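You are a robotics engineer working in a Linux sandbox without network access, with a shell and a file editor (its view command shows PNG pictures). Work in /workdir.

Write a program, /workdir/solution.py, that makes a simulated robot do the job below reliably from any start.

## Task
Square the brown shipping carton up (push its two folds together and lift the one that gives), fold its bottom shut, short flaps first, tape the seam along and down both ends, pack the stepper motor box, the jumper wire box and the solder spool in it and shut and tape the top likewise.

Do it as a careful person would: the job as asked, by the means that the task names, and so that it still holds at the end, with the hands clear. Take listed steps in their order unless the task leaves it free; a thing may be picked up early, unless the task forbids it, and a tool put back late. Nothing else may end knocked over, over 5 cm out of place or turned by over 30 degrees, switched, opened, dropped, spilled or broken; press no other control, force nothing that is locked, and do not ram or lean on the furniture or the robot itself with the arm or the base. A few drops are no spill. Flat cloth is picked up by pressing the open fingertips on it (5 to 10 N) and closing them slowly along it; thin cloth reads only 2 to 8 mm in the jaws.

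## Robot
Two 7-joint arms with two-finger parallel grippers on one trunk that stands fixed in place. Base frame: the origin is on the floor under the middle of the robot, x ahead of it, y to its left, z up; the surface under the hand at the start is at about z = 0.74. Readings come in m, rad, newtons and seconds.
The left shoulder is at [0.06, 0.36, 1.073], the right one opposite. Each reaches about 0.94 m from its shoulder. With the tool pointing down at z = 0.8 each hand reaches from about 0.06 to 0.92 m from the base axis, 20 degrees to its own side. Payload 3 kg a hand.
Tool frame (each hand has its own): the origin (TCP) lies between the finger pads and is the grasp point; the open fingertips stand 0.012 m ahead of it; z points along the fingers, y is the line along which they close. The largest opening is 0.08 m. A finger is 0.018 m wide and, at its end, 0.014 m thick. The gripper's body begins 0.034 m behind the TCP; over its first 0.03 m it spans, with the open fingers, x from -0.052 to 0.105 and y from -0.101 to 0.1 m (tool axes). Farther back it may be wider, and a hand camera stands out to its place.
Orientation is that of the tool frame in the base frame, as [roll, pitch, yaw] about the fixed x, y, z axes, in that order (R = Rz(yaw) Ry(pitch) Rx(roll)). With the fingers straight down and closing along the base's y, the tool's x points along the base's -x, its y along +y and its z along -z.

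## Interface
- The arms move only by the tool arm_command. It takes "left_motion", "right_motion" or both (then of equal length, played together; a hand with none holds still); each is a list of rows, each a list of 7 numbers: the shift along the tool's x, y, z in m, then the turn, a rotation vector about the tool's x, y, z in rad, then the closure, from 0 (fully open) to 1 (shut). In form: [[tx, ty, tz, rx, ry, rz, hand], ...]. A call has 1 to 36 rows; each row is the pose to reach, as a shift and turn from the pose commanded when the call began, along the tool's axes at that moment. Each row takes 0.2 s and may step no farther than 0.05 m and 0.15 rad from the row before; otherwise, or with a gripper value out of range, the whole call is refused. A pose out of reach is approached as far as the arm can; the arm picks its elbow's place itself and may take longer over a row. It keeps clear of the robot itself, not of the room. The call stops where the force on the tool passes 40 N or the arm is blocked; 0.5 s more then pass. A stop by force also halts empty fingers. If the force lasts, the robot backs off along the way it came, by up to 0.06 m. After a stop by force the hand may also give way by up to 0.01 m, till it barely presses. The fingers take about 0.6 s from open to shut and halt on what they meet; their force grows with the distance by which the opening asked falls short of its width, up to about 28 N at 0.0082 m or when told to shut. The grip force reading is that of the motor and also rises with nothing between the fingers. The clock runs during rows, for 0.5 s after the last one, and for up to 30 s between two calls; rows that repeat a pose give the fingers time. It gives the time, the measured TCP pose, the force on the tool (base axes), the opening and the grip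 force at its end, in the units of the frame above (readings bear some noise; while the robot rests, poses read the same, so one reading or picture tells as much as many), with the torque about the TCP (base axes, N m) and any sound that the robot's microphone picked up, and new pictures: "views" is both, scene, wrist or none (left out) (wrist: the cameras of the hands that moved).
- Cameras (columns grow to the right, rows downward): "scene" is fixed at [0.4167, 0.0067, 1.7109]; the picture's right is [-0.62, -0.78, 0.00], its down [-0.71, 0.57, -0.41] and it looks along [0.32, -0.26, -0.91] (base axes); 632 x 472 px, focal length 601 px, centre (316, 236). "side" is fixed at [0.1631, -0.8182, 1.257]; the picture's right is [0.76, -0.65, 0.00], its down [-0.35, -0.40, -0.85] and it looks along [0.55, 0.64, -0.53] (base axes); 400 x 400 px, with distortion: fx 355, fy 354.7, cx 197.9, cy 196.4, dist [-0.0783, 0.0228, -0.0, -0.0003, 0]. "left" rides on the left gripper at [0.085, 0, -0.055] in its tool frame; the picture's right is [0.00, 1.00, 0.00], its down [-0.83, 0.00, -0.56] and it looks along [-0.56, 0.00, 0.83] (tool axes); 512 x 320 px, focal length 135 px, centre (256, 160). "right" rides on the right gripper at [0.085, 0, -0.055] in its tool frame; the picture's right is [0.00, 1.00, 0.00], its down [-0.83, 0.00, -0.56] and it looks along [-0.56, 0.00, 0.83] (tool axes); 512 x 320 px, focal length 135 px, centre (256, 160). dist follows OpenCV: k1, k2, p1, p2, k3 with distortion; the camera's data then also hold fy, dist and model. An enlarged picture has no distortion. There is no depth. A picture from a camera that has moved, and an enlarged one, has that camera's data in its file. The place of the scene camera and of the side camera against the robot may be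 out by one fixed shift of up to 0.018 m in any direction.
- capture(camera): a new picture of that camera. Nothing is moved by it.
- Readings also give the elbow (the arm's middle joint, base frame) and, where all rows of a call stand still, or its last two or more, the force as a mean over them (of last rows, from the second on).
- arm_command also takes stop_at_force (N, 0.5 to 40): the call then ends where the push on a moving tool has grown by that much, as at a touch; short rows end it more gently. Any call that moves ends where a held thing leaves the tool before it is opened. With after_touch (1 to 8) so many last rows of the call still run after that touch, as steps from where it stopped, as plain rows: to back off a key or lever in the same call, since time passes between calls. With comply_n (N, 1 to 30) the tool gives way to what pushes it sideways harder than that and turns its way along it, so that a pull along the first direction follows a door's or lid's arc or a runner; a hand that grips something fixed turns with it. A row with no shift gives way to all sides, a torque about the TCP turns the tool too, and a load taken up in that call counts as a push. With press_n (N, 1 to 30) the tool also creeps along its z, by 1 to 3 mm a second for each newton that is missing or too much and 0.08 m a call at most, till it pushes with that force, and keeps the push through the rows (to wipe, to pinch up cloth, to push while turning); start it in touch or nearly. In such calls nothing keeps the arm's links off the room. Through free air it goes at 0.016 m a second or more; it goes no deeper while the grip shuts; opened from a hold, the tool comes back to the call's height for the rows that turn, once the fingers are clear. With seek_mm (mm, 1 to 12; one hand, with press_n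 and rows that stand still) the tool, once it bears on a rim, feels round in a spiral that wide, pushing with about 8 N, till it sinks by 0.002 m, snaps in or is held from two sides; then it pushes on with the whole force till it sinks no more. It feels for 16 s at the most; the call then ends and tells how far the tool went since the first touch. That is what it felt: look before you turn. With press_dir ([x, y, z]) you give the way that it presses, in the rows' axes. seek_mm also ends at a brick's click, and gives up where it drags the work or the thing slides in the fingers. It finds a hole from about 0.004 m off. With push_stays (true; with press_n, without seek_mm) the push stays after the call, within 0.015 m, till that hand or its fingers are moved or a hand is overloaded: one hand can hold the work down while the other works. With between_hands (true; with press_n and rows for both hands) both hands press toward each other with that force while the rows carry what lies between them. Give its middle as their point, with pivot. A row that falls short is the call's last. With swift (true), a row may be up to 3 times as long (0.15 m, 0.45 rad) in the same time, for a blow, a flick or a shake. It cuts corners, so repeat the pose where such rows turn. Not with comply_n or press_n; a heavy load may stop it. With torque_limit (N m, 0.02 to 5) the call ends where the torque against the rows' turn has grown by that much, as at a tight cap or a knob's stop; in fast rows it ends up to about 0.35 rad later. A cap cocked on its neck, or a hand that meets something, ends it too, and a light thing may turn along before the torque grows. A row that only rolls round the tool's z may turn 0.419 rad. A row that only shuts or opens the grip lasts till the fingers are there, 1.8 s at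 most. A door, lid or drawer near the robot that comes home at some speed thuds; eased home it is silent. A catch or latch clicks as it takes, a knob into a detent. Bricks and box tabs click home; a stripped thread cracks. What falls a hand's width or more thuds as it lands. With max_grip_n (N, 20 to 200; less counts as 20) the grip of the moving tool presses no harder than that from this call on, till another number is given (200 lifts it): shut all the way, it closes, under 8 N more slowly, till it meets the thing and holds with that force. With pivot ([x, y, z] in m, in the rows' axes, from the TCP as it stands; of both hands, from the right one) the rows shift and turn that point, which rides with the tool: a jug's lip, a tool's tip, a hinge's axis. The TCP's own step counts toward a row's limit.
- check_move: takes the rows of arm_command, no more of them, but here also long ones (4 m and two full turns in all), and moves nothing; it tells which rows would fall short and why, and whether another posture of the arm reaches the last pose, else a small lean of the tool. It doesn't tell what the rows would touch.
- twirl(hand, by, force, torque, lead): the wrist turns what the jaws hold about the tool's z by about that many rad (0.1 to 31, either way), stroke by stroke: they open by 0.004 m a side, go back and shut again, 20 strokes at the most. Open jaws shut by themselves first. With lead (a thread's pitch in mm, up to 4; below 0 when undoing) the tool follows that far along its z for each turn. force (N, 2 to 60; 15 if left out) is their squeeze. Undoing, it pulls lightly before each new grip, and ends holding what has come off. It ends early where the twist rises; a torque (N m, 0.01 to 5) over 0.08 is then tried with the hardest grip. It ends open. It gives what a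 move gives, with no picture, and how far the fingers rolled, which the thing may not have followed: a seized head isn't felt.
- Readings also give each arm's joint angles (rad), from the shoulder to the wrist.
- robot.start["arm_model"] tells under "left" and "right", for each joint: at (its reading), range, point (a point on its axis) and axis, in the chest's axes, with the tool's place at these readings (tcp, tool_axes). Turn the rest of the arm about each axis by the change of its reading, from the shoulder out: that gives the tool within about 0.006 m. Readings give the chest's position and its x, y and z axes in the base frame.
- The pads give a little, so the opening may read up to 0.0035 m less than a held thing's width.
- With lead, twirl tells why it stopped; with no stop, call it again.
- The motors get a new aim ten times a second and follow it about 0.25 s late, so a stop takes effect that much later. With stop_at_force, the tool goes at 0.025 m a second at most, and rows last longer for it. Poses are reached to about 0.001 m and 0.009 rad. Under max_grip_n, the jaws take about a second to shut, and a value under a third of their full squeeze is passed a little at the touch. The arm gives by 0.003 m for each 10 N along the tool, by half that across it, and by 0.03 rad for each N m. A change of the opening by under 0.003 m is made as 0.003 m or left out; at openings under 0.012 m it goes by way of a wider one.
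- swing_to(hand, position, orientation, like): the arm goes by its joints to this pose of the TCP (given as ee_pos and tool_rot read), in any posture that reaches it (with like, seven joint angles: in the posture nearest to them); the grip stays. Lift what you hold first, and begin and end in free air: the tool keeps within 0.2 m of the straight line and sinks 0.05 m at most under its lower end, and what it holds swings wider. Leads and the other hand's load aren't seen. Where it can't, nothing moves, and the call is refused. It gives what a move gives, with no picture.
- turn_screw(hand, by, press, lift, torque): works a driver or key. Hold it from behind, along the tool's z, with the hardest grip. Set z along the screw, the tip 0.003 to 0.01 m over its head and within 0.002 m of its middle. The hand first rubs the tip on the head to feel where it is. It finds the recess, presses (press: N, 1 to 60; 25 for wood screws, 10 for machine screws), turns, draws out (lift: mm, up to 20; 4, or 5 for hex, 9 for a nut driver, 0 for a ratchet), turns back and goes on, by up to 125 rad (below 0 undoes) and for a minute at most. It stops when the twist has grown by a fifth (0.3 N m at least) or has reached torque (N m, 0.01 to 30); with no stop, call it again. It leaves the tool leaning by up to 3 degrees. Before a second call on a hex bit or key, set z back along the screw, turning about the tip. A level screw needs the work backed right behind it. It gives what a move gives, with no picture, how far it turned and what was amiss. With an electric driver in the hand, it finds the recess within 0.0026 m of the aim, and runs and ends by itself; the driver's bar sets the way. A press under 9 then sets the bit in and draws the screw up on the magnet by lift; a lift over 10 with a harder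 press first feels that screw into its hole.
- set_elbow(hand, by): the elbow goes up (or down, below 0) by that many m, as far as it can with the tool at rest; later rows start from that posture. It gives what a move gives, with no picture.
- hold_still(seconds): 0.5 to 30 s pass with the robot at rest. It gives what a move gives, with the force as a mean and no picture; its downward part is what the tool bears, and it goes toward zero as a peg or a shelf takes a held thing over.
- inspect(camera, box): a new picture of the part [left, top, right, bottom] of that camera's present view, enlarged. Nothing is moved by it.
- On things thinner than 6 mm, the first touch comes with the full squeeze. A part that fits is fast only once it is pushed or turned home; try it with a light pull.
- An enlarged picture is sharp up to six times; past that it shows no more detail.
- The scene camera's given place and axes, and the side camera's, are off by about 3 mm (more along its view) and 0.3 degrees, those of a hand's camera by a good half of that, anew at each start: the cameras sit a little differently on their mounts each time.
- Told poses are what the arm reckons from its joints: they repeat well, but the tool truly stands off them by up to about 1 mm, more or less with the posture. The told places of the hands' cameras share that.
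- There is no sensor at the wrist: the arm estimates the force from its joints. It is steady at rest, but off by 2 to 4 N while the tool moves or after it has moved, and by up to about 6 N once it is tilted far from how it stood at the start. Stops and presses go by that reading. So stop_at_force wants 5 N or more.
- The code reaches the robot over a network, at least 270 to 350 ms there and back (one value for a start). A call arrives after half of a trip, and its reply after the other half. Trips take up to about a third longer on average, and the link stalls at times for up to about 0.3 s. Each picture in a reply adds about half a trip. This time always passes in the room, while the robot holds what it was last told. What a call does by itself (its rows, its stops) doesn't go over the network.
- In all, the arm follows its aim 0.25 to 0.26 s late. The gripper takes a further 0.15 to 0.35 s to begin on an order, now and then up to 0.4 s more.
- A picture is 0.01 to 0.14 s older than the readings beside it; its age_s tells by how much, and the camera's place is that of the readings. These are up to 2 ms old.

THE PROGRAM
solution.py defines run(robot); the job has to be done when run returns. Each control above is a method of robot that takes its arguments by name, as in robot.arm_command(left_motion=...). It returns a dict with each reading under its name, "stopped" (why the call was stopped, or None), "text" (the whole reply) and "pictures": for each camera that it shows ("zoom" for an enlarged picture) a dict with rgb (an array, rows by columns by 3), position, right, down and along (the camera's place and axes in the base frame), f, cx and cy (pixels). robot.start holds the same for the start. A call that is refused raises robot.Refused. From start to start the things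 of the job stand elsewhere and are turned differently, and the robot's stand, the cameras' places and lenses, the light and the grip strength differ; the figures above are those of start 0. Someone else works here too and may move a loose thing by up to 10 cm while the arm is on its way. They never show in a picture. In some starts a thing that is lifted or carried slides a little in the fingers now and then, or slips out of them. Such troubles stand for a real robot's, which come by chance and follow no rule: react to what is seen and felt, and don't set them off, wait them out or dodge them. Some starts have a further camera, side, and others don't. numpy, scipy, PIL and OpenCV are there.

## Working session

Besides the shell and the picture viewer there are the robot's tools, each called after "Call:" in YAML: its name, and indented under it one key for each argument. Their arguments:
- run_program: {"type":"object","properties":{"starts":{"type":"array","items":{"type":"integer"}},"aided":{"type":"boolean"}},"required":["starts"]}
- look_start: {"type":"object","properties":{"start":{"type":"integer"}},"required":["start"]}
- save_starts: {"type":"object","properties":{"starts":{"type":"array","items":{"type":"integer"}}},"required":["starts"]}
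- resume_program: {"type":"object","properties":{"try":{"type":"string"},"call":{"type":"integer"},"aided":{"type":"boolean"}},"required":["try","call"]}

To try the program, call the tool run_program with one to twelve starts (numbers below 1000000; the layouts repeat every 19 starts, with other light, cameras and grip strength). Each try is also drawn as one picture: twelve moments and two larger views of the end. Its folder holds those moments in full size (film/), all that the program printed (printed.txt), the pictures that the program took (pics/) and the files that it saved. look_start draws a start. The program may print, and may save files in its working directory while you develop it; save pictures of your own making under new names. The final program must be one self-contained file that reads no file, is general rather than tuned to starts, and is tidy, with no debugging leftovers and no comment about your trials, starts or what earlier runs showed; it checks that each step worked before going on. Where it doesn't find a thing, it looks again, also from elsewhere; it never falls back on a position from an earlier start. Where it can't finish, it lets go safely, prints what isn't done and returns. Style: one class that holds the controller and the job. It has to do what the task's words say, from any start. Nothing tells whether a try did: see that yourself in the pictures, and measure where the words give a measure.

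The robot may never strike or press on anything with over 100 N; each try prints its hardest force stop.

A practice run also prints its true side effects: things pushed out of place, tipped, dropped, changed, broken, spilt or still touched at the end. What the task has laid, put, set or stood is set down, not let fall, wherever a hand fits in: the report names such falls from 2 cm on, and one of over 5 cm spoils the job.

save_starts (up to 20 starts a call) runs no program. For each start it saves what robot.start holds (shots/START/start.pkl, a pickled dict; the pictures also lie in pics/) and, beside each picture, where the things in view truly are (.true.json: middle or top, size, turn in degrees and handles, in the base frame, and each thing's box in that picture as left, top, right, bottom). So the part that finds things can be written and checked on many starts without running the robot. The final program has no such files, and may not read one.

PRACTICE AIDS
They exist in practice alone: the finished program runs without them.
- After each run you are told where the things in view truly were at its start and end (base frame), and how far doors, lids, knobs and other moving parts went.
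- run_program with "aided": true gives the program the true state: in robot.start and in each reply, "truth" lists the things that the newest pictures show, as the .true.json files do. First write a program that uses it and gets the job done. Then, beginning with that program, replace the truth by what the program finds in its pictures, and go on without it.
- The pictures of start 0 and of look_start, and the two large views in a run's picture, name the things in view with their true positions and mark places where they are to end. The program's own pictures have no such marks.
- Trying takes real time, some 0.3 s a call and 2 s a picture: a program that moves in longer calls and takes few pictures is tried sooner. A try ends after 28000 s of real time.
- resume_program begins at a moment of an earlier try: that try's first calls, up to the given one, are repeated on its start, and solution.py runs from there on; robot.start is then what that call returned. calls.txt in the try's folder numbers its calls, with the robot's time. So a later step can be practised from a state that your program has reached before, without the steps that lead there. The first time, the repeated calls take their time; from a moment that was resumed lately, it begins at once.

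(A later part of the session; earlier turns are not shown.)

Call:
run_program:
  starts: [1067,1068,1069,1070,1071,1072,1073,1074,1075,1076,1077,1078]

```text
start 1067: the program ran to its end; ended at 881 s after 483 calls; force stops 0; side effects: none; picture: runs/135_start1067/film.png
truly, at the start (base frame, m): brown shipping carton middle [0.566, -0.166, 0.742], turned -85.0 degrees; stepper motor box middle [0.548, 0.082, 0.764], turned -117.0 degrees; brown shipping carton inside top [0.521, -0.17, 0.818], turned -85.0 degrees; jumper wire box middle [0.809, 0.116, 0.755], turned 179.0 degrees; solder spool middle [0.716, -0.063, 0.755], turned 126.0 degrees; brown shipping carton back wall middle [0.578, -0.316, 0.751], turned to 178.0 degrees (shut 90.0, open 0.0); brown shipping carton back bottom flap middle [0.489, -0.323, 0.751], turned to 0.0 degrees (shut 90.0, open 0.0); brown shipping carton back top flap middle [0.666, -0.309, 0.751], turned to 0.0 degrees (shut 90.0, open 0.0); brown shipping carton front bottom flap middle [0.477, -0.174, 0.742], turned to 0.0 degrees (shut 90.0, open 0.0); brown shipping carton left wall middle [0.563, -0.131, 0.748], turned to 2.0 degrees (shut 90.0, open 0.0); brown shipping carton front top flap middle [0.654, -0.159, 0.742], turned to 0.0 degrees (shut 90.0, open 0.0); brown shipping carton left bottom flap middle [0.478, -0.138, 0.748], turned to 0.0 degrees (shut 90.0, open 0.0); brown shipping carton left top flap middle [0.648, -0.125, 0.748], turned to 0.0 degrees (shut 90.0, open 0.0); purple resistor block middle [0.612, 0.368, 0.765], turned -90.0 degrees; leaflet middle [0.911, -0.273, 0.873], turned -89.0 degrees; blue resistor block middle [0.682, 0.368, 0.765], turned -90.0 degrees
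truly, at the end (base frame, m): brown shipping carton middle [0.551, 0.021, 0.792], turned 22.0 degrees; stepper motor box middle [0.597, -0.077, 0.797], turned -158.0 degrees; brown shipping carton inside top [0.58, -0.05, 0.748], turned 22.0 degrees; jumper wire box middle [0.582, -0.041, 0.758], turned -158.0 degrees; solder spool middle [0.572, -0.019, 0.788], turned -156.0 degrees; brown shipping carton left top flap middle [0.514, -0.075, 0.837], turned to 93.9 degrees (shut 90.0, open 0.0); purple resistor block middle [0.612, 0.368, 0.765], turned -90.0 degrees; brown shipping carton front top flap middle [0.565, -0.014, 0.843], turned to 90.4 degrees (shut 90.0, open 0.0); brown shipping carton back top flap middle [0.601, -0.083, 0.843], turned to 90.4 degrees (shut 90.0, open 0.0); brown shipping carton left wall middle [0.48, -0.091, 0.792], turned to 87.4 degrees (shut 90.0, open 0.0); transistor block middle [0.612, 0.42, 0.766], turned -90.0 degrees; brown shipping carton back wall middle [0.615, -0.119, 0.792], turned to 92.6 degrees (shut 90.0, open 0.0); blue resistor block middle [0.682, 0.368, 0.765], turned -90.0 degrees; brown shipping carton right top flap middle [0.652, -0.022, 0.835], turned to 96.2 degrees (shut 90.0, open 0.0); block holder middle [0.647, 0.42, 0.748], turned -90.0 degrees; capacitor block middle [0.682, 0.42, 0.766], turned -90.0 degrees
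truly, parts that move: brown shipping carton back wall turns from 90 (shut) to 0 (open) degrees: 178 at the start, 49.3 to 178 on the way, 92.6 at the end; brown shipping carton back bottom flap turns from 90 (shut) to 0 (open) degrees: 0 at the start, 0 to 90.5 on the way, 90 at the end; brown shipping carton back top flap turns from 90 (shut) to 0 (open) degrees: 0 at the start, -109.9 to 90.5 on the way, 90.4 at the end; brown shipping carton front bottom flap turns from 90 (shut) to 0 (open) degrees: 0 at the start, 0 to 90.5 on the way, 90 at the end; brown shipping carton left wall turns from 90 (shut) to 0 (open) degrees: 2 at the start, 2 to 130.7 on the way, 87.4 at the end; brown shipping carton front top flap turns from 90 (shut) to 0 (open) degrees: 0 at the start, -109.7 to 90.4 on the way, 90.4 at the end; brown shipping carton left bottom flap turns from 90 (shut) to 0 (open) degrees: 0 at the start, 0 to 157.3 on the way, 90.7 at the end; brown shipping carton left top flap turns from 90 (shut) to 0 (open) degrees: 0 at the start, 0 to 157.7 on the way, 93.9 at the end

start 1068: the program ran to its end; ended at 815 s after 468 calls; force stops 0; side effects: none; picture: runs/135_start1068/film.png
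truly, at the start (base frame, m): stepper motor box middle [0.614, -0.011, 0.764], turned 23.0 degrees; brown shipping carton inside top [0.509, -0.232, 0.818], turned -142.0 degrees; jumper wire box middle [0.736, -0.026, 0.755], turned 52.0 degrees; solder spool middle [0.616, 0.077, 0.755], turned -127.0 degrees; brown shipping carton back wall middle [0.419, -0.36, 0.751], turned to 178.0 degrees (shut 90.0, open 0.0); brown shipping carton back bottom flap middle [0.364, -0.29, 0.751], turned to 0.0 degrees (shut 90.0, open 0.0); brown shipping carton right bottom flap middle [0.339, -0.315, 0.744], turned to -0.0 degrees (shut 90.0, open 0.0); brown shipping carton back top flap middle [0.474, -0.43, 0.751], turned to 0.0 degrees (shut 90.0, open 0.0); brown shipping carton front bottom flap middle [0.482, -0.197, 0.742], turned to 0.0 degrees (shut 90.0, open 0.0); brown shipping carton left wall middle [0.564, -0.245, 0.748], turned to 2.0 degrees (shut 90.0, open 0.0); brown shipping carton left bottom flap middle [0.512, -0.179, 0.748], turned to 0.0 degrees (shut 90.0, open 0.0); brown shipping carton front top flap middle [0.592, -0.337, 0.742], turned to 0.0 degrees (shut 90.0, open 0.0); brown shipping carton left top flap middle [0.617, -0.312, 0.748], turned to 0.0 degrees (shut 90.0, open 0.0); purple resistor block middle [0.612, 0.418, 0.765], turned -90.0 degrees; blue resistor block middle [0.682, 0.418, 0.765], turned -90.0 degrees; transistor block middle [0.612, 0.47, 0.766], turned -90.0 degrees
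truly, at the end (base frame, m): brown shipping carton middle [0.549, 0.024, 0.792], turned 23.0 degrees; stepper motor box middle [0.598, -0.073, 0.797], turned 24.0 degrees; brown shipping carton inside top [0.579, -0.047, 0.748], turned 23.0 degrees; jumper wire box middle [0.584, -0.038, 0.758], turned -157.0 degrees; solder spool middle [0.573, -0.016, 0.788], turned 113.0 degrees; brown shipping carton left top flap middle [0.514, -0.073, 0.837], turned to 93.7 degrees (shut 90.0, open 0.0); brown shipping carton front top flap middle [0.564, -0.011, 0.843], turned to 90.4 degrees (shut 90.0, open 0.0); brown shipping carton left wall middle [0.48, -0.09, 0.792], turned to 87.4 degrees (shut 90.0, open 0.0); brown shipping carton back top flap middle [0.601, -0.079, 0.843], turned to 90.4 degrees (shut 90.0, open 0.0); purple resistor block middle [0.612, 0.418, 0.765], turned -90.0 degrees; brown shipping carton back wall middle [0.616, -0.115, 0.792], turned to 92.6 degrees (shut 90.0, open 0.0); transistor block middle [0.612, 0.47, 0.766], turned -90.0 degrees; brown shipping carton right top flap middle [0.651, -0.017, 0.835], turned to 96.2 degrees (shut 90.0, open 0.0); blue resistor block middle [0.682, 0.418, 0.765], turned -90.0 degrees; brown shipping carton left bottom flap middle [0.514, -0.073, 0.747], turned to 91.4 degrees (shut 90.0, open 0.0); brown shipping carton front bottom flap middle [0.564, -0.011, 0.742], turned to 90.0 degrees (shut 90.0, open 0.0)
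truly, parts that move: brown shipping carton back wall turns from 90 (shut) to 0 (open) degrees: 178 at the start, 48.6 to 178 on the way, 92.6 at the end; brown shipping carton back bottom flap turns from 90 (shut) to 0 (open) degrees: 0 at the start, -0.1 to 90.4 on the way, 90 at the end; brown shipping carton right bottom flap turns from 90 (shut) to 0 (open) degrees: -0 at the start, -0.1 to 158.2 on the way, 90.9 at the end; brown shipping carton back top flap turns from 90 (shut) to 0 (open) degrees: 0 at the start, -109.4 to 90.5 on the way, 90.4 at the end; brown shipping carton front bottom flap turns from 90 (shut) to 0 (open) degrees: 0 at the start, 0 to 90.4 on the way, 90 at the end; brown shipping carton left wall turns from 90 (shut) to 0 (open) degrees: 2 at the start, 2 to 131.4 on the way, 87.4 at the end; brown shipping carton left bottom flap turns from 90 (shut) to 0 (open) degrees: 0 at the start, 0 to 158.6 on the way, 91.4 at the end; brown shipping carton front top flap turns from 90 (shut) to 0 (open) degrees: 0 at the start, -110.1 to 90.4 on the way, 90.4 at the end

start 1069: the program ran to its end; ended at 981 s after 550 calls; force stops 0; side effects: none; picture: runs/135_start1069/film.png
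truly, at the start (base frame, m): stepper motor box middle [0.75, 0.02, 0.764], turned 157.0 degrees; brown shipping carton inside top [0.559, -0.215, 0.818], turned -156.0 degrees; jumper wire box middle [0.768, -0.096, 0.755], turned -114.0 degrees; solder spool middle [0.522, -0.012, 0.755], turned 28.0 degrees; brown shipping carton back top flap middle [0.476, -0.397, 0.751], turned to 0.0 degrees (shut 90.0, open 0.0); brown shipping carton front top flap middle [0.613, -0.337, 0.742], turned to 0.0 degrees (shut 90.0, open 0.0); brown shipping carton left top flap middle [0.643, -0.319, 0.748], turned to 0.0 degrees (shut 90.0, open 0.0); brown shipping carton back wall middle [0.44, -0.316, 0.751], turned to 178.0 degrees (shut 90.0, open 0.0); brown shipping carton left wall middle [0.609, -0.241, 0.748], turned to 2.0 degrees (shut 90.0, open 0.0); brown shipping carton left bottom flap middle [0.574, -0.164, 0.748], turned to 0.0 degrees (shut 90.0, open 0.0); brown shipping carton front bottom flap middle [0.541, -0.174, 0.742], turned to 0.0 degrees (shut 90.0, open 0.0); brown shipping carton back bottom flap middle [0.404, -0.235, 0.751], turned to 0.0 degrees (shut 90.0, open 0.0); brown shipping carton right bottom flap middle [0.373, -0.253, 0.744], turned to -0.0 degrees (shut 90.0, open 0.0); red tape gun middle [0.661, -0.666, 0.769], turned 10.0 degrees; purple resistor block middle [0.612, 0.368, 0.765], turned -90.0 degrees; leaflet middle [0.936, -0.33, 0.873], turned -90.0 degrees
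truly, at the end (base frame, m): brown shipping carton middle [0.55, 0.027, 0.792], turned 22.0 degrees; stepper motor box middle [0.595, -0.07, 0.797], turned -68.0 degrees; brown shipping carton inside top [0.579, -0.044, 0.748], turned 22.0 degrees; jumper wire box middle [0.582, -0.037, 0.759], turned 22.0 degrees; solder spool middle [0.572, -0.013, 0.788], turned 36.0 degrees; brown shipping carton left top flap middle [0.512, -0.069, 0.836], turned to 94.0 degrees (shut 90.0, open 0.0); brown shipping carton front top flap middle [0.564, -0.009, 0.843], turned to 90.4 degrees (shut 90.0, open 0.0); purple resistor block middle [0.612, 0.368, 0.765], turned -90.0 degrees; brown shipping carton back top flap middle [0.599, -0.078, 0.843], turned to 90.4 degrees (shut 90.0, open 0.0); brown shipping carton left wall middle [0.478, -0.085, 0.792], turned to 87.5 degrees (shut 90.0, open 0.0); transistor block middle [0.612, 0.42, 0.766], turned -90.0 degrees; brown shipping carton back wall middle [0.613, -0.113, 0.792], turned to 92.5 degrees (shut 90.0, open 0.0); blue resistor block middle [0.682, 0.368, 0.765], turned -90.0 degrees; brown shipping carton right top flap middle [0.651, -0.017, 0.835], turned to 96.8 degrees (shut 90.0, open 0.0); block holder middle [0.647, 0.42, 0.748], turned -90.0 degrees; capacitor block middle [0.682, 0.42, 0.766], turned -90.0 degrees
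truly, parts that move: brown shipping carton back top flap turns from 90 (shut) to 0 (open) degrees: 0 at the start, -109.8 to 90.5 on the way, 90.4 at the end; brown shipping carton front top flap turns from 90 (shut) to 0 (open) degrees: 0 at the start, -110.1 to 90.4 on the way, 90.4 at the end; brown shipping carton left top flap turns from 90 (shut) to 0 (open) degrees: 0 at the start, 0 to 157.8 on the way, 94 at the end; brown shipping carton back wall turns from 90 (shut) to 0 (open) degrees: 178 at the start, 48.5 to 178 on the way, 92.5 at the end; brown shipping carton left wall turns from 90 (shut) to 0 (open) degrees: 2 at the start, 2 to 131.5 on the way, 87.5 at the end; brown shipping carton left bottom flap turns from 90 (shut) to 0 (open) degrees: 0 at the start, 0 to 156.7 on the way, 90.3 at the end; brown shipping carton front bottom flap turns from 90 (shut) to 0 (open) degrees: 0 at the start, 0 to 90.5 on the way, 90 at the end; brown shipping carton back bottom flap turns from 90 (shut) to 0 (open) degrees: 0 at the start, 0 to 90.5 on the way, 90 at the end
Starting over, since the tape gun has slid in the fingers.
Starting over, since a move was cut short (stopped in row 11 (right hand): the held thing left the tool; the commanded pose is now the measured one).

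start 1070: the program ran to its end; ended at 818 s after 471 calls; force stops 0; side effects: none; picture: runs/135_start1070/film.png
truly, at the start (base frame, m): brown shipping carton middle [0.522, -0.162, 0.742], turned -131.0 degrees; stepper motor box middle [0.53, 0.087, 0.764], turned 152.0 degrees; brown shipping carton inside top [0.489, -0.133, 0.818], turned -131.0 degrees; jumper wire box middle [0.748, -0.119, 0.755], turned 67.0 degrees; solder spool middle [0.74, 0.112, 0.755], turned -98.0 degrees; brown shipping carton back wall middle [0.423, -0.275, 0.751], turned to 178.0 degrees (shut 90.0, open 0.0); brown shipping carton back top flap middle [0.49, -0.334, 0.751], turned to 0.0 degrees (shut 90.0, open 0.0); brown shipping carton back bottom flap middle [0.356, -0.216, 0.751], turned to 0.0 degrees (shut 90.0, open 0.0); brown shipping carton right bottom flap middle [0.336, -0.245, 0.744], turned to -0.0 degrees (shut 90.0, open 0.0); brown shipping carton front top flap middle [0.589, -0.221, 0.742], turned to 0.0 degrees (shut 90.0, open 0.0); brown shipping carton left wall middle [0.545, -0.136, 0.748], turned to 2.0 degrees (shut 90.0, open 0.0); brown shipping carton left top flap middle [0.609, -0.192, 0.748], turned to 0.0 degrees (shut 90.0, open 0.0); brown shipping carton front bottom flap middle [0.455, -0.104, 0.742], turned to 0.0 degrees (shut 90.0, open 0.0); brown shipping carton left bottom flap middle [0.481, -0.08, 0.748], turned to 0.0 degrees (shut 90.0, open 0.0); red tape gun middle [0.642, -0.498, 0.769], turned 10.0 degrees; purple resistor block middle [0.612, 0.418, 0.765], turned -90.0 degrees
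truly, at the end (base frame, m): brown shipping carton middle [0.551, 0.027, 0.792], turned 22.0 degrees; stepper motor box middle [0.595, -0.068, 0.797], turned 112.0 degrees; brown shipping carton inside top [0.579, -0.045, 0.748], turned 22.0 degrees; jumper wire box middle [0.582, -0.036, 0.758], turned -158.0 degrees; solder spool middle [0.573, -0.013, 0.788], turned 27.0 degrees; brown shipping carton left top flap middle [0.513, -0.07, 0.836], turned to 94.6 degrees (shut 90.0, open 0.0); brown shipping carton front top flap middle [0.565, -0.009, 0.843], turned to 90.4 degrees (shut 90.0, open 0.0); brown shipping carton back top flap middle [0.6, -0.078, 0.843], turned to 90.4 degrees (shut 90.0, open 0.0); brown shipping carton left wall middle [0.479, -0.085, 0.792], turned to 87.5 degrees (shut 90.0, open 0.0); purple resistor block middle [0.612, 0.418, 0.765], turned -90.0 degrees; brown shipping carton back wall middle [0.614, -0.114, 0.792], turned to 92.5 degrees (shut 90.0, open 0.0); red tape gun middle [0.646, -0.499, 0.769], turned 10.0 degrees; transistor block middle [0.612, 0.47, 0.766], turned -90.0 degrees; brown shipping carton right top flap middle [0.651, -0.017, 0.835], turned to 96.1 degrees (shut 90.0, open 0.0); blue resistor block middle [0.682, 0.418, 0.765], turned -90.0 degrees; brown shipping carton left bottom flap middle [0.513, -0.07, 0.745], turned to 89.7 degrees (shut 90.0, open 0.0)
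truly, parts that move: brown shipping carton back wall turns from 90 (shut) to 0 (open) degrees: 178 at the start, 48.2 to 178 on the way, 92.5 at the end; brown shipping carton back top flap turns from 90 (shut) to 0 (open) degrees: 0 at the start, -110.3 to 90.5 on the way, 90.4 at the end; brown shipping carton back bottom flap turns from 90 (shut) to 0 (open) degrees: 0 at the start, 0 to 90.3 on the way, 90 at the end; brown shipping carton right bottom flap turns from 90 (shut) to 0 (open) degrees: -0 at the start, -0.2 to 169.3 on the way, 94.2 at the end; brown shipping carton front top flap turns from 90 (shut) to 0 (open) degrees: 0 at the start, -109.2 to 90.4 on the way, 90.4 at the end; brown shipping carton left wall turns from 90 (shut) to 0 (open) degrees: 2 at the start, 2 to 131.8 on the way, 87.5 at the end; brown shipping carton left top flap turns from 90 (shut) to 0 (open) degrees: 0 at the start, 0 to 158.7 on the way, 94.6 at the end; brown shipping carton front bottom flap turns from 90 (shut) to 0 (open) degrees: 0 at the start, 0 to 90.3 on the way, 90 at the end
Starting over, since a move was cut short (stopped in row 4 (left hand): the held thing left the tool; the commanded pose is now the measured one).

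start 1071: the program ran to its end; ended at 773 s after 428 calls; force stops 0; side effects: none; picture: runs/135_start1071/film.png
truly, at the start (base frame, m): stepper motor box middle [0.702, 0.067, 0.764], turned -51.0 degrees; brown shipping carton inside top [0.697, -0.069, 0.818], turned -153.0 degrees; jumper wire box middle [0.709, 0.192, 0.755], turned 134.0 degrees; solder spool middle [0.86, 0.143, 0.755], turned 130.0 degrees; brown shipping carton back top flap middle [0.623, -0.255, 0.751], turned to 0.0 degrees (shut 90.0, open 0.0); brown shipping carton right top flap middle [0.59, -0.268, 0.744], turned to -0.0 degrees (shut 90.0, open 0.0); brown shipping carton back wall middle [0.583, -0.176, 0.751], turned to 178.0 degrees (shut 90.0, open 0.0); brown shipping carton right wall middle [0.552, -0.192, 0.744], turned to 2.0 degrees (shut 90.0, open 0.0); brown shipping carton front top flap middle [0.757, -0.188, 0.742], turned to 0.0 degrees (shut 90.0, open 0.0); brown shipping carton back bottom flap middle [0.543, -0.097, 0.751], turned to 0.0 degrees (shut 90.0, open 0.0); brown shipping carton right bottom flap middle [0.514, -0.116, 0.744], turned to -0.0 degrees (shut 90.0, open 0.0); brown shipping carton left top flap middle [0.787, -0.168, 0.748], turned to 0.0 degrees (shut 90.0, open 0.0); brown shipping carton left wall middle [0.748, -0.092, 0.748], turned to 2.0 degrees (shut 90.0, open 0.0); red tape gun middle [0.738, -0.514, 0.769], turned 13.0 degrees; brown shipping carton front bottom flap middle [0.677, -0.029, 0.742], turned to 0.0 degrees (shut 90.0, open 0.0); brown shipping carton left bottom flap middle [0.71, -0.017, 0.748], turned to 0.0 degrees (shut 90.0, open 0.0)
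truly, at the end (base frame, m): brown shipping carton middle [0.548, 0.034, 0.792], turned 21.0 degrees; stepper motor box middle [0.589, -0.061, 0.798], turned 21.0 degrees; brown shipping carton inside top [0.576, -0.038, 0.748], turned 21.0 degrees; jumper wire box middle [0.577, -0.029, 0.759], turned 22.0 degrees; solder spool middle [0.568, -0.005, 0.789], turned -84.0 degrees; brown shipping carton front top flap middle [0.562, -0.002, 0.843], turned to 90.4 degrees (shut 90.0, open 0.0); brown shipping carton left top flap middle [0.51, -0.062, 0.837], turned to 93.9 degrees (shut 90.0, open 0.0); brown shipping carton back top flap middle [0.596, -0.072, 0.843], turned to 90.4 degrees (shut 90.0, open 0.0); brown shipping carton left wall middle [0.475, -0.077, 0.792], turned to 87.5 degrees (shut 90.0, open 0.0); brown shipping carton back wall middle [0.61, -0.107, 0.792], turned to 92.5 degrees (shut 90.0, open 0.0); brown shipping carton right top flap middle [0.649, -0.011, 0.834], turned to 97.1 degrees (shut 90.0, open 0.0); brown shipping carton left bottom flap middle [0.51, -0.062, 0.746], turned to 91.0 degrees (shut 90.0, open 0.0); brown shipping carton front bottom flap middle [0.562, -0.002, 0.742], turned to 90.0 degrees (shut 90.0, open 0.0); brown shipping carton right wall middle [0.683, 0.004, 0.792], turned to 87.5 degrees (shut 90.0, open 0.0); brown shipping carton back bottom flap middle [0.596, -0.072, 0.742], turned to 90.0 degrees (shut 90.0, open 0.0)
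truly, parts that move: brown shipping carton back top flap turns from 90 (shut) to 0 (open) degrees: 0 at the start, -110.1 to 90.5 on the way, 90.4 at the end; brown shipping carton right top flap turns from 90 (shut) to 0 (open) degrees: -0 at the start, -0.1 to 162.8 on the way, 97.1 at the end; brown shipping carton back wall turns from 90 (shut) to 0 (open) degrees: 178 at the start, 49.3 to 178 on the way, 92.5 at the end; brown shipping carton right wall turns from 90 (shut) to 0 (open) degrees: 2 at the start, 2 to 130.7 on the way, 87.5 at the end; brown shipping carton front top flap turns from 90 (shut) to 0 (open) degrees: 0 at the start, -110.4 to 90.4 on the way, 90.4 at the end; brown shipping carton back bottom flap turns from 90 (shut) to 0 (open) degrees: 0 at the start, 0 to 90.5 on the way, 90 at the end; brown shipping carton right bottom flap turns from 90 (shut) to 0 (open) degrees: -0 at the start, -0.2 to 159.9 on the way, 92.3 at the end; brown shipping carton left top flap turns from 90 (shut) to 0 (open) degrees: 0 at the start, 0 to 157.5 on the way, 93.9 at the end

start 1072: the program ran to its end; ended at 915 s after 513 calls; force stops 0; side effects: none; picture: runs/135_start1072/film.png
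truly, at the start (base frame, m): brown shipping carton middle [0.64, -0.188, 0.742], turned -118.0 degrees; stepper motor box middle [0.733, 0.19, 0.764], turned -74.0 degrees; brown shipping carton inside top [0.601, -0.167, 0.818], turned -118.0 degrees; jumper wire box middle [0.817, 0.081, 0.755], turned 177.0 degrees; solder spool middle [0.699, -0.011, 0.755], turned -34.0 degrees; brown shipping carton back wall middle [0.569, -0.32, 0.751], turned to 178.0 degrees (shut 90.0, open 0.0); brown shipping carton back bottom flap middle [0.491, -0.278, 0.751], turned to 0.0 degrees (shut 90.0, open 0.0); brown shipping carton right bottom flap middle [0.478, -0.311, 0.744], turned to -0.0 degrees (shut 90.0, open 0.0); brown shipping carton back top flap middle [0.647, -0.362, 0.751], turned to 0.0 degrees (shut 90.0, open 0.0); brown shipping carton front bottom flap middle [0.562, -0.146, 0.742], turned to 0.0 degrees (shut 90.0, open 0.0); brown shipping carton left wall middle [0.657, -0.157, 0.748], turned to 2.0 degrees (shut 90.0, open 0.0); brown shipping carton left bottom flap middle [0.582, -0.117, 0.748], turned to 0.0 degrees (shut 90.0, open 0.0); brown shipping carton front top flap middle [0.718, -0.23, 0.742], turned to 0.0 degrees (shut 90.0, open 0.0); brown shipping carton left top flap middle [0.732, -0.198, 0.748], turned to 0.0 degrees (shut 90.0, open 0.0); purple resistor block middle [0.662, 0.418, 0.765], turned -90.0 degrees; blue resistor block middle [0.732, 0.418, 0.765], turned -90.0 degrees
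truly, at the end (base frame, m): brown shipping carton middle [0.548, 0.03, 0.792], turned 23.0 degrees; stepper motor box middle [0.593, -0.064, 0.797], turned -157.0 degrees; brown shipping carton inside top [0.578, -0.041, 0.748], turned 23.0 degrees; jumper wire box middle [0.579, -0.031, 0.758], turned -156.0 degrees; solder spool middle [0.57, -0.008, 0.788], turned -6.0 degrees; brown shipping carton left top flap middle [0.512, -0.067, 0.835], turned to 96.5 degrees (shut 90.0, open 0.0); brown shipping carton front top flap middle [0.563, -0.005, 0.843], turned to 90.5 degrees (shut 90.0, open 0.0); brown shipping carton back top flap middle [0.599, -0.074, 0.843], turned to 90.5 degrees (shut 90.0, open 0.0); brown shipping carton left wall middle [0.478, -0.083, 0.792], turned to 87.4 degrees (shut 90.0, open 0.0); brown shipping carton back wall middle [0.613, -0.109, 0.792], turned to 92.6 degrees (shut 90.0, open 0.0); brown shipping carton right top flap middle [0.649, -0.012, 0.834], turned to 97.9 degrees (shut 90.0, open 0.0); purple resistor block middle [0.662, 0.418, 0.765], turned -90.0 degrees; brown shipping carton left bottom flap middle [0.512, -0.067, 0.745], turned to 89.7 degrees (shut 90.0, open 0.0); transistor block middle [0.662, 0.47, 0.766], turned -90.0 degrees; brown shipping carton front bottom flap middle [0.563, -0.005, 0.742], turned to 90.0 degrees (shut 90.0, open 0.0); brown shipping carton right wall middle [0.684, 0.004, 0.792], turned to 87.4 degrees (shut 90.0, open 0.0)
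truly, parts that move: brown shipping carton back wall turns from 90 (shut) to 0 (open) degrees: 178 at the start, 48.2 to 178 on the way, 92.6 at the end; brown shipping carton back bottom flap turns from 90 (shut) to 0 (open) degrees: 0 at the start, 0 to 90.4 on the way, 90 at the end; brown shipping carton right bottom flap turns from 90 (shut) to 0 (open) degrees: -0 at the start, -0 to 159.6 on the way, 92 at the end; brown shipping carton back top flap turns from 90 (shut) to 0 (open) degrees: 0 at the start, -109.6 to 90.5 on the way, 90.5 at the end; brown shipping carton front bottom flap turns from 90 (shut) to 0 (open) degrees: 0 at the start, 0 to 90.4 on the way, 90 at the end; brown shipping carton left wall turns from 90 (shut) to 0 (open) degrees: 2 at the start, 2 to 131.8 on the way, 87.4 at the end; brown shipping carton left bottom flap turns from 90 (shut) to 0 (open) degrees: 0 at the start, 0 to 155.3 on the way, 89.7 at the end; brown shipping carton front top flap turns from 90 (shut) to 0 (open) degrees: 0 at the start, -109.4 to 90.5 on the way, 90.5 at the end

start 1073: the program ran to its end; ended at 800 s after 468 calls; force stops 0; side effects: none; picture: runs/135_start1073/film.png
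truly, at the start (base frame, m): brown shipping carton middle [0.544, -0.069, 0.742], turned -89.0 degrees; stepper motor box middle [0.504, 0.195, 0.764], turned 74.0 degrees; brown shipping carton inside top [0.499, -0.07, 0.818], turned -89.0 degrees; jumper wire box middle [0.735, 0.135, 0.755], turned -169.0 degrees; solder spool middle [0.588, 0.158, 0.755], turned 106.0 degrees; brown shipping carton back wall middle [0.547, -0.219, 0.751], turned to 178.0 degrees (shut 90.0, open 0.0); brown shipping carton back top flap middle [0.635, -0.218, 0.751], turned to 0.0 degrees (shut 90.0, open 0.0); brown shipping carton back bottom flap middle [0.458, -0.221, 0.751], turned to 0.0 degrees (shut 90.0, open 0.0); brown shipping carton left wall middle [0.543, -0.034, 0.748], turned to 2.0 degrees (shut 90.0, open 0.0); brown shipping carton front top flap middle [0.633, -0.068, 0.742], turned to 0.0 degrees (shut 90.0, open 0.0); brown shipping carton front bottom flap middle [0.455, -0.071, 0.742], turned to 0.0 degrees (shut 90.0, open 0.0); brown shipping carton left top flap middle [0.628, -0.033, 0.748], turned to 0.0 degrees (shut 90.0, open 0.0); brown shipping carton left bottom flap middle [0.458, -0.036, 0.748], turned to 0.0 degrees (shut 90.0, open 0.0); purple resistor block middle [0.612, 0.568, 0.765], turned -90.0 degrees; blue resistor block middle [0.682, 0.568, 0.765], turned -90.0 degrees; transistor block middle [0.612, 0.62, 0.766], turned -90.0 degrees
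truly, at the end (base frame, m): brown shipping carton middle [0.548, 0.038, 0.792], turned 21.0 degrees; stepper motor box middle [0.591, -0.051, 0.797], turned 112.0 degrees; brown shipping carton inside top [0.576, -0.033, 0.748], turned 21.0 degrees; jumper wire box middle [0.578, -0.017, 0.758], turned -158.0 degrees; solder spool middle [0.57, 0.003, 0.788], turned 102.0 degrees; brown shipping carton front top flap middle [0.562, 0.003, 0.843], turned to 90.3 degrees (shut 90.0, open 0.0); red tape gun middle [0.59, -0.448, 0.769], turned 11.0 degrees; brown shipping carton left top flap middle [0.51, -0.057, 0.838], turned to 92.0 degrees (shut 90.0, open 0.0); brown shipping carton back top flap middle [0.596, -0.067, 0.843], turned to 90.5 degrees (shut 90.0, open 0.0); brown shipping carton left wall middle [0.475, -0.073, 0.792], turned to 87.5 degrees (shut 90.0, open 0.0); brown shipping carton back wall middle [0.61, -0.102, 0.792], turned to 92.5 degrees (shut 90.0, open 0.0); brown shipping carton right top flap middle [0.648, -0.007, 0.834], turned to 98.4 degrees (shut 90.0, open 0.0); brown shipping carton left bottom flap middle [0.509, -0.057, 0.749], turned to 95.8 degrees (shut 90.0, open 0.0); brown shipping carton front bottom flap middle [0.562, 0.003, 0.742], turned to 90.0 degrees (shut 90.0, open 0.0); brown shipping carton right wall middle [0.683, 0.009, 0.792], turned to 87.5 degrees (shut 90.0, open 0.0)
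truly, parts that move: brown shipping carton back wall turns from 90 (shut) to 0 (open) degrees: 178 at the start, 49.7 to 178 on the way, 92.5 at the end; brown shipping carton back top flap turns from 90 (shut) to 0 (open) degrees: 0 at the start, -108.7 to 90.5 on the way, 90.5 at the end; brown shipping carton back bottom flap turns from 90 (shut) to 0 (open) degrees: 0 at the start, 0 to 90.3 on the way, 90 at the end; brown shipping carton left wall turns from 90 (shut) to 0 (open) degrees: 2 at the start, 2 to 130.3 on the way, 87.5 at the end; brown shipping carton front top flap turns from 90 (shut) to 0 (open) degrees: 0 at the start, -110.4 to 90.4 on the way, 90.3 at the end; brown shipping carton front bottom flap turns from 90 (shut) to 0 (open) degrees: 0 at the start, 0 to 90.4 on the way, 90 at the end; brown shipping carton left top flap turns from 90 (shut) to 0 (open) degrees: 0 at the start, 0 to 154.7 on the way, 92 at the end; brown shipping carton left bottom flap turns from 90 (shut) to 0 (open) degrees: 0 at the start, 0 to 166 on the way, 95.8 at the end

start 1074: the program ran to its end; ended at 796 s after 468 calls; force stops 0; side effects: none; picture: runs/135_start1074/film.png
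truly, at the start (base frame, m): brown shipping carton middle [0.609, -0.234, 0.742], turned -91.0 degrees; stepper motor box middle [0.596, -0.042, 0.764], turned -154.0 degrees; brown shipping carton inside top [0.564, -0.233, 0.818], turned -91.0 degrees; jumper wire box middle [0.699, -0.01, 0.755], turned -1.0 degrees; solder spool middle [0.492, -0.072, 0.755], turned 83.0 degrees; brown shipping carton back bottom flap middle [0.517, -0.382, 0.751], turned to 0.0 degrees (shut 90.0, open 0.0); brown shipping carton back wall middle [0.606, -0.384, 0.751], turned to 178.0 degrees (shut 90.0, open 0.0); brown shipping carton front bottom flap middle [0.52, -0.232, 0.742], turned to 0.0 degrees (shut 90.0, open 0.0); brown shipping carton left bottom flap middle [0.525, -0.197, 0.748], turned to 0.0 degrees (shut 90.0, open 0.0); brown shipping carton back top flap middle [0.695, -0.386, 0.751], turned to 0.0 degrees (shut 90.0, open 0.0); brown shipping carton left wall middle [0.61, -0.199, 0.748], turned to 2.0 degrees (shut 90.0, open 0.0); red tape gun middle [0.561, -0.582, 0.769], turned 18.0 degrees; brown shipping carton front top flap middle [0.698, -0.236, 0.742], turned to 0.0 degrees (shut 90.0, open 0.0); brown shipping carton left top flap middle [0.695, -0.201, 0.748], turned to 0.0 degrees (shut 90.0, open 0.0); leaflet middle [0.893, -0.283, 0.873], turned -92.0 degrees
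truly, at the end (base frame, m): brown shipping carton middle [0.548, 0.022, 0.792], turned 23.0 degrees; stepper motor box middle [0.596, -0.074, 0.797], turned -156.0 degrees; brown shipping carton inside top [0.579, -0.049, 0.748], turned 23.0 degrees; jumper wire box middle [0.58, -0.041, 0.758], turned 24.0 degrees; solder spool middle [0.57, -0.018, 0.788], turned 123.0 degrees; brown shipping carton left top flap middle [0.514, -0.075, 0.837], turned to 93.1 degrees (shut 90.0, open 0.0); brown shipping carton front top flap middle [0.564, -0.013, 0.843], turned to 90.4 degrees (shut 90.0, open 0.0); brown shipping carton left wall middle [0.479, -0.092, 0.792], turned to 87.4 degrees (shut 90.0, open 0.0); brown shipping carton back top flap middle [0.6, -0.081, 0.843], turned to 90.3 degrees (shut 90.0, open 0.0); purple resistor block middle [0.612, 0.418, 0.765], turned -90.0 degrees; brown shipping carton back wall middle [0.615, -0.116, 0.792], turned to 92.6 degrees (shut 90.0, open 0.0); transistor block middle [0.612, 0.47, 0.766], turned -90.0 degrees; brown shipping carton right top flap middle [0.65, -0.019, 0.835], turned to 96.1 degrees (shut 90.0, open 0.0); red tape gun middle [0.564, -0.583, 0.769], turned 18.0 degrees; blue resistor block middle [0.682, 0.418, 0.765], turned -90.0 degrees; brown shipping carton left bottom flap middle [0.514, -0.075, 0.745], turned to 89.7 degrees (shut 90.0, open 0.0)
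truly, parts that move: brown shipping carton back bottom flap turns from 90 (shut) to 0 (open) degrees: 0 at the start, 0 to 90.4 on the way, 90 at the end; brown shipping carton back wall turns from 90 (shut) to 0 (open) degrees: 178 at the start, 48.7 to 178 on the way, 92.6 at the end; brown shipping carton front bottom flap turns from 90 (shut) to 0 (open) degrees: 0 at the start, 0 to 90.3 on the way, 90 at the end; brown shipping carton left bottom flap turns from 90 (shut) to 0 (open) degrees: 0 at the start, 0 to 152.9 on the way, 89.7 at the end; brown shipping carton back top flap turns from 90 (shut) to 0 (open) degrees: 0 at the start, -109.9 to 90.4 on the way, 90.3 at the end; brown shipping carton left wall turns from 90 (shut) to 0 (open) degrees: 2 at the start, 2 to 131.3 on the way, 87.4 at the end; brown shipping carton front top flap turns from 90 (shut) to 0 (open) degrees: 0 at the start, -109.9 to 90.4 on the way, 90.4 at the end; brown shipping carton left top flap turns from 90 (shut) to 0 (open) degrees: 0 at the start, 0 to 156.5 on the way, 93.1 at the end

start 1075: the program ran to its end; ended at 843 s after 487 calls; force stops 0; side effects: none; picture: runs/135_start1075/film.png
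truly, at the start (base frame, m): stepper motor box middle [0.608, 0.18, 0.764], turned -20.0 degrees; brown shipping carton inside top [0.755, -0.093, 0.818], turned -169.0 degrees; jumper wire box middle [0.584, 0.08, 0.755], turned -69.0 degrees; solder spool middle [0.774, 0.15, 0.755], turned -118.0 degrees; brown shipping carton back top flap middle [0.632, -0.252, 0.751], turned to 0.0 degrees (shut 90.0, open 0.0); brown shipping carton back wall middle [0.616, -0.164, 0.751], turned to 178.0 degrees (shut 90.0, open 0.0); purple resistor block middle [0.712, 0.518, 0.765], turned -90.0 degrees; brown shipping carton back bottom flap middle [0.6, -0.077, 0.751], turned to 0.0 degrees (shut 90.0, open 0.0); brown shipping carton right bottom flap middle [0.566, -0.087, 0.744], turned to -0.0 degrees (shut 90.0, open 0.0); brown shipping carton front top flap middle [0.78, -0.224, 0.742], turned to 0.0 degrees (shut 90.0, open 0.0); blue resistor block middle [0.782, 0.518, 0.765], turned -90.0 degrees; brown shipping carton left top flap middle [0.814, -0.214, 0.748], turned to 0.0 degrees (shut 90.0, open 0.0); transistor block middle [0.712, 0.57, 0.766], turned -90.0 degrees; brown shipping carton left wall middle [0.798, -0.13, 0.748], turned to 2.0 degrees (shut 90.0, open 0.0); brown shipping carton front bottom flap middle [0.747, -0.049, 0.742], turned to 0.0 degrees (shut 90.0, open 0.0); block holder middle [0.747, 0.57, 0.748], turned -90.0 degrees
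truly, at the end (base frame, m): brown shipping carton middle [0.551, 0.022, 0.792], turned 22.0 degrees; stepper motor box middle [0.597, -0.074, 0.797], turned -67.0 degrees; brown shipping carton inside top [0.581, -0.049, 0.748], turned 22.0 degrees; jumper wire box middle [0.582, -0.038, 0.758], turned 22.0 degrees; solder spool middle [0.574, -0.02, 0.788], turned 19.0 degrees; brown shipping carton left top flap middle [0.515, -0.074, 0.837], turned to 92.9 degrees (shut 90.0, open 0.0); brown shipping carton front top flap middle [0.566, -0.013, 0.843], turned to 90.4 degrees (shut 90.0, open 0.0); brown shipping carton back top flap middle [0.601, -0.082, 0.843], turned to 90.4 degrees (shut 90.0, open 0.0); brown shipping carton left wall middle [0.48, -0.09, 0.792], turned to 87.4 degrees (shut 90.0, open 0.0); brown shipping carton back wall middle [0.616, -0.117, 0.792], turned to 92.6 degrees (shut 90.0, open 0.0); brown shipping carton right top flap middle [0.653, -0.021, 0.835], turned to 95.8 degrees (shut 90.0, open 0.0); brown shipping carton left bottom flap middle [0.515, -0.074, 0.745], turned to 89.7 degrees (shut 90.0, open 0.0); brown shipping carton front bottom flap middle [0.566, -0.013, 0.742], turned to 90.0 degrees (shut 90.0, open 0.0); brown shipping carton back bottom flap middle [0.601, -0.082, 0.742], turned to 90.0 degrees (shut 90.0, open 0.0)
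truly, parts that move: brown shipping carton back top flap turns from 90 (shut) to 0 (open) degrees: 0 at the start, -110 to 90.5 on the way, 90.4 at the end; brown shipping carton back wall turns from 90 (shut) to 0 (open) degrees: 178 at the start, 49.2 to 178 on the way, 92.6 at the end; brown shipping carton back bottom flap turns from 90 (shut) to 0 (open) degrees: 0 at the start, -0.1 to 90.3 on the way, 90 at the end; brown shipping carton right bottom flap turns from 90 (shut) to 0 (open) degrees: -0 at the start, -0 to 161.5 on the way, 93 at the end; brown shipping carton front top flap turns from 90 (shut) to 0 (open) degrees: 0 at the start, -109.8 to 90.4 on the way, 90.4 at the end; brown shipping carton left top flap turns from 90 (shut) to 0 (open) degrees: 0 at the start, 0 to 156 on the way, 92.9 at the end; brown shipping carton left wall turns from 90 (shut) to 0 (open) degrees: 2 at the start, 2 to 130.8 on the way, 87.4 at the end; brown shipping carton front bottom flap turns from 90 (shut) to 0 (open) degrees: 0 at the start, -0.2 to 90.4 on the way, 90 at the end

start 1076: the program ran to its end; ended at 832 s after 486 calls; force stops 0; side effects: none; picture: runs/135_start1076/film.png
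truly, at the start (base frame, m): stepper motor box middle [0.558, -0.126, 0.764], turned -50.0 degrees; brown shipping carton inside top [0.625, -0.247, 0.818], turned -155.0 degrees; jumper wire box middle [0.604, 0.088, 0.755], turned -10.0 degrees; solder spool middle [0.702, -0.045, 0.755], turned 175.0 degrees; brown shipping carton back wall middle [0.507, -0.35, 0.751], turned to 178.0 degrees (shut 90.0, open 0.0); brown shipping carton back top flap middle [0.544, -0.431, 0.751], turned to 0.0 degrees (shut 90.0, open 0.0); brown shipping carton right bottom flap middle [0.44, -0.288, 0.744], turned to -0.0 degrees (shut 90.0, open 0.0); brown shipping carton back bottom flap middle [0.47, -0.27, 0.751], turned to 0.0 degrees (shut 90.0, open 0.0); brown shipping carton front top flap middle [0.681, -0.368, 0.742], turned to 0.0 degrees (shut 90.0, open 0.0); brown shipping carton front bottom flap middle [0.607, -0.207, 0.742], turned to 0.0 degrees (shut 90.0, open 0.0); brown shipping carton left wall middle [0.676, -0.273, 0.748], turned to 2.0 degrees (shut 90.0, open 0.0); brown shipping carton left top flap middle [0.711, -0.35, 0.748], turned to 0.0 degrees (shut 90.0, open 0.0); purple resistor block middle [0.662, 0.368, 0.765], turned -90.0 degrees; brown shipping carton left bottom flap middle [0.64, -0.196, 0.748], turned to 0.0 degrees (shut 90.0, open 0.0); red tape gun middle [0.611, -0.648, 0.769], turned -11.0 degrees; blue resistor block middle [0.732, 0.368, 0.765], turned -90.0 degrees
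truly, at the end (base frame, m): brown shipping carton middle [0.551, 0.027, 0.792], turned 23.0 degrees; stepper motor box middle [0.598, -0.068, 0.797], turned -67.0 degrees; brown shipping carton inside top [0.581, -0.044, 0.748], turned 23.0 degrees; jumper wire box middle [0.584, -0.034, 0.759], turned 23.0 degrees; solder spool middle [0.575, -0.012, 0.789], turned -112.0 degrees; brown shipping carton left top flap middle [0.515, -0.07, 0.837], turned to 93.1 degrees (shut 90.0, open 0.0); brown shipping carton front top flap middle [0.566, -0.009, 0.843], turned to 90.4 degrees (shut 90.0, open 0.0); brown shipping carton left wall middle [0.481, -0.086, 0.792], turned to 87.4 degrees (shut 90.0, open 0.0); brown shipping carton back top flap middle [0.602, -0.077, 0.843], turned to 90.4 degrees (shut 90.0, open 0.0); purple resistor block middle [0.662, 0.368, 0.765], turned -90.0 degrees; brown shipping carton back wall middle [0.616, -0.113, 0.792], turned to 92.6 degrees (shut 90.0, open 0.0); transistor block middle [0.662, 0.42, 0.766], turned -90.0 degrees; brown shipping carton right top flap middle [0.652, -0.016, 0.834], turned to 97.2 degrees (shut 90.0, open 0.0); brown shipping carton left bottom flap middle [0.515, -0.07, 0.747], turned to 92.2 degrees (shut 90.0, open 0.0); blue resistor block middle [0.732, 0.368, 0.765], turned -90.0 degrees; brown shipping carton front bottom flap middle [0.566, -0.009, 0.742], turned to 90.0 degrees (shut 90.0, open 0.0)
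truly, parts that move: brown shipping carton back wall turns from 90 (shut) to 0 (open) degrees: 178 at the start, 49.7 to 178 on the way, 92.6 at the end; brown shipping carton back top flap turns from 90 (shut) to 0 (open) degrees: 0 at the start, -110.1 to 90.5 on the way, 90.4 at the end; brown shipping carton right bottom flap turns from 90 (shut) to 0 (open) degrees: -0 at the start, -0 to 155 on the way, 89.7 at the end; brown shipping carton back bottom flap turns from 90 (shut) to 0 (open) degrees: 0 at the start, 0 to 90.5 on the way, 90 at the end; brown shipping carton front top flap turns from 90 (shut) to 0 (open) degrees: 0 at the start, -110.3 to 90.4 on the way, 90.4 at the end; brown shipping carton front bottom flap turns from 90 (shut) to 0 (open) degrees: 0 at the start, 0 to 90.5 on the way, 90 at the end; brown shipping carton left wall turns from 90 (shut) to 0 (open) degrees: 2 at the start, 2 to 130.3 on the way, 87.4 at the end; brown shipping carton left top flap turns from 90 (shut) to 0 (open) degrees: 0 at the start, 0 to 156.4 on the way, 93.1 at the end
Starting over, since a move was cut short (stopped in row 12 (left hand): the held thing left the tool; the commanded pose is now the measured one).
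Starting over, since a move was cut short (stopped in row 26 (right hand): the held thing left the tool; the commanded pose is now the measured one).

start 1077: the program ran to its end; ended at 764 s after 448 calls; force stops 0; side effects: none; picture: runs/135_start1077/film.png
truly, at the start (base frame, m): stepper motor box middle [0.535, 0.171, 0.764], turned -141.0 degrees; brown shipping carton inside top [0.508, -0.042, 0.818], turned -147.0 degrees; jumper wire box middle [0.862, 0.075, 0.755], turned 3.0 degrees; solder spool middle [0.669, 0.208, 0.755], turned 8.0 degrees; brown shipping carton front top flap middle [0.58, -0.154, 0.742], turned to 0.0 degrees (shut 90.0, open 0.0); brown shipping carton left top flap middle [0.607, -0.132, 0.748], turned to 0.0 degrees (shut 90.0, open 0.0); brown shipping carton back top flap middle [0.453, -0.235, 0.751], turned to 0.0 degrees (shut 90.0, open 0.0); brown shipping carton left wall middle [0.561, -0.061, 0.748], turned to 2.0 degrees (shut 90.0, open 0.0); brown shipping carton back wall middle [0.405, -0.16, 0.751], turned to 178.0 degrees (shut 90.0, open 0.0); brown shipping carton left bottom flap middle [0.516, 0.011, 0.748], turned to 0.0 degrees (shut 90.0, open 0.0); brown shipping carton front bottom flap middle [0.484, -0.005, 0.742], turned to 0.0 degrees (shut 90.0, open 0.0); brown shipping carton back bottom flap middle [0.358, -0.085, 0.751], turned to 0.0 degrees (shut 90.0, open 0.0); brown shipping carton right bottom flap middle [0.33, -0.107, 0.744], turned to -0.0 degrees (shut 90.0, open 0.0); purple resistor block middle [0.662, 0.468, 0.765], turned -90.0 degrees; transistor block middle [0.662, 0.52, 0.766], turned -90.0 degrees; blue resistor block middle [0.732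, 0.468, 0.765], turned -90.0 degrees
truly, at the end (base frame, m): brown shipping carton middle [0.547, 0.036, 0.792], turned 21.0 degrees; stepper motor box middle [0.588, -0.06, 0.797], turned -158.0 degrees; brown shipping carton inside top [0.575, -0.035, 0.748], turned 21.0 degrees; jumper wire box middle [0.575, -0.025, 0.758], turned 21.0 degrees; solder spool middle [0.567, -0.002, 0.788], turned -51.0 degrees; brown shipping carton front top flap middle [0.561, 0.001, 0.843], turned to 90.4 degrees (shut 90.0, open 0.0); brown shipping carton left top flap middle [0.509, -0.059, 0.836], turned to 94.3 degrees (shut 90.0, open 0.0); brown shipping carton back top flap middle [0.595, -0.069, 0.843], turned to 90.4 degrees (shut 90.0, open 0.0); brown shipping carton left wall middle [0.474, -0.075, 0.792], turned to 87.5 degrees (shut 90.0, open 0.0); brown shipping carton back wall middle [0.609, -0.104, 0.792], turned to 92.5 degrees (shut 90.0, open 0.0); brown shipping carton right top flap middle [0.647, -0.009, 0.836], turned to 95.4 degrees (shut 90.0, open 0.0); brown shipping carton front bottom flap middle [0.561, 0.001, 0.742], turned to 90.0 degrees (shut 90.0, open 0.0); brown shipping carton left bottom flap middle [0.509, -0.059, 0.745], turned to 89.7 degrees (shut 90.0, open 0.0); purple resistor block middle [0.662, 0.468, 0.765], turned -90.0 degrees; brown shipping carton right wall middle [0.682, 0.007, 0.792], turned to 87.5 degrees (shut 90.0, open 0.0)
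truly, parts that move: brown shipping carton front top flap turns from 90 (shut) to 0 (open) degrees: 0 at the start, -110.1 to 90.4 on the way, 90.4 at the end; brown shipping carton left top flap turns from 90 (shut) to 0 (open) degrees: 0 at the start, 0 to 158.3 on the way, 94.3 at the end; brown shipping carton back top flap turns from 90 (shut) to 0 (open) degrees: 0 at the start, -110.2 to 90.5 on the way, 90.4 at the end; brown shipping carton left wall turns from 90 (shut) to 0 (open) degrees: 2 at the start, 2 to 131.9 on the way, 87.5 at the end; brown shipping carton back wall turns from 90 (shut) to 0 (open) degrees: 178 at the start, 48.1 to 178 on the way, 92.5 at the end; brown shipping carton left bottom flap turns from 90 (shut) to 0 (open) degrees: 0 at the start, 0 to 151.5 on the way, 89.7 at the end; brown shipping carton front bottom flap turns from 90 (shut) to 0 (open) degrees: 0 at the start, -0.3 to 90.4 on the way, 90 at the end; brown shipping carton back bottom flap turns from 90 (shut) to 0 (open) degrees: 0 at the start, 0 to 90.3 on the way, 90 at the end

start 1078: the program ran to its end; ended at 810 s after 475 calls; force stops 0; side effects: none; picture: runs/135_start1078/film.png
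truly, at the start (base frame, m): stepper motor box middle [0.578, -0.057, 0.764], turned 132.0 degrees; brown shipping carton inside top [0.549, -0.263, 0.818], turned -138.0 degrees; jumper wire box middle [0.704, 0.034, 0.755], turned -46.0 degrees; solder spool middle [0.488, -0.085, 0.755], turned -142.0 degrees; brown shipping carton back bottom flap middle [0.408, -0.329, 0.751], turned to 0.0 degrees (shut 90.0, open 0.0); brown shipping carton back wall middle [0.467, -0.396, 0.751], turned to 178.0 degrees (shut 90.0, open 0.0); brown shipping carton right bottom flap middle [0.384, -0.355, 0.744], turned to -0.0 degrees (shut 90.0, open 0.0); brown shipping carton back top flap middle [0.526, -0.462, 0.751], turned to 0.0 degrees (shut 90.0, open 0.0); brown shipping carton front bottom flap middle [0.52, -0.23, 0.742], turned to 0.0 degrees (shut 90.0, open 0.0); brown shipping carton left bottom flap middle [0.549, -0.209, 0.748], turned to 0.0 degrees (shut 90.0, open 0.0); brown shipping carton left wall middle [0.605, -0.273, 0.748], turned to 2.0 degrees (shut 90.0, open 0.0); brown shipping carton front top flap middle [0.638, -0.363, 0.742], turned to 0.0 degrees (shut 90.0, open 0.0); brown shipping carton left top flap middle [0.662, -0.336, 0.748], turned to 0.0 degrees (shut 90.0, open 0.0); purple resistor block middle [0.612, 0.368, 0.765], turned -90.0 degrees; red tape gun middle [0.64, -0.638, 0.769], turned 27.0 degrees
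truly, at the end (base frame, m): brown shipping carton middle [0.549, 0.036, 0.792], turned 20.0 degrees; stepper motor box middle [0.589, -0.061, 0.797], turned 110.0 degrees; brown shipping carton inside top [0.576, -0.036, 0.748], turned 20.0 degrees; jumper wire box middle [0.577, -0.028, 0.758], turned 21.0 degrees; solder spool middle [0.568, -0.005, 0.788], turned -102.0 degrees; brown shipping carton front top flap middle [0.562, 0.0, 0.843], turned to 90.4 degrees (shut 90.0, open 0.0); brown shipping carton left top flap middle [0.509, -0.06, 0.836], turned to 94.2 degrees (shut 90.0, open 0.0); purple resistor block middle [0.612, 0.368, 0.765], turned -90.0 degrees; brown shipping carton back top flap middle [0.595, -0.07, 0.843], turned to 90.4 degrees (shut 90.0, open 0.0); brown shipping carton left wall middle [0.474, -0.074, 0.792], turned to 87.5 degrees (shut 90.0, open 0.0); transistor block middle [0.612, 0.42, 0.766], turned -90.0 degrees; brown shipping carton back wall middle [0.608, -0.106, 0.792], turned to 92.5 degrees (shut 90.0, open 0.0); blue resistor block middle [0.682, 0.368, 0.765], turned -90.0 degrees; brown shipping carton right top flap middle [0.648, -0.011, 0.836], turned to 95.2 degrees (shut 90.0, open 0.0); block holder middle [0.647, 0.42, 0.748], turned -90.0 degrees; capacitor block middle [0.682, 0.42, 0.766], turned -90.0 degrees
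truly, parts that move: brown shipping carton back bottom flap turns from 90 (shut) to 0 (open) degrees: 0 at the start, -0.7 to 90.3 on the way, 90 at the end; brown shipping carton back wall turns from 90 (shut) to 0 (open) degrees: 178 at the start, 49 to 178 on the way, 92.5 at the end; brown shipping carton right bottom flap turns from 90 (shut) to 0 (open) degrees: -0 at the start, -0 to 164.7 on the way, 94.4 at the end; brown shipping carton back top flap turns from 90 (shut) to 0 (open) degrees: 0 at the start, -109.8 to 90.5 on the way, 90.4 at the end; brown shipping carton front bottom flap turns from 90 (shut) to 0 (open) degrees: 0 at the start, -1.2 to 90.5 on the way, 90 at the end; brown shipping carton left bottom flap turns from 90 (shut) to 0 (open) degrees: 0 at the start, 0 to 153.3 on the way, 89.7 at the end; brown shipping carton left wall turns from 90 (shut) to 0 (open) degrees: 2 at the start, 2 to 131 on the way, 87.5 at the end; brown shipping carton front top flap turns from 90 (shut) to 0 (open) degrees: 0 at the start, -110.3 to 90.4 on the way, 90.4 at the end
```

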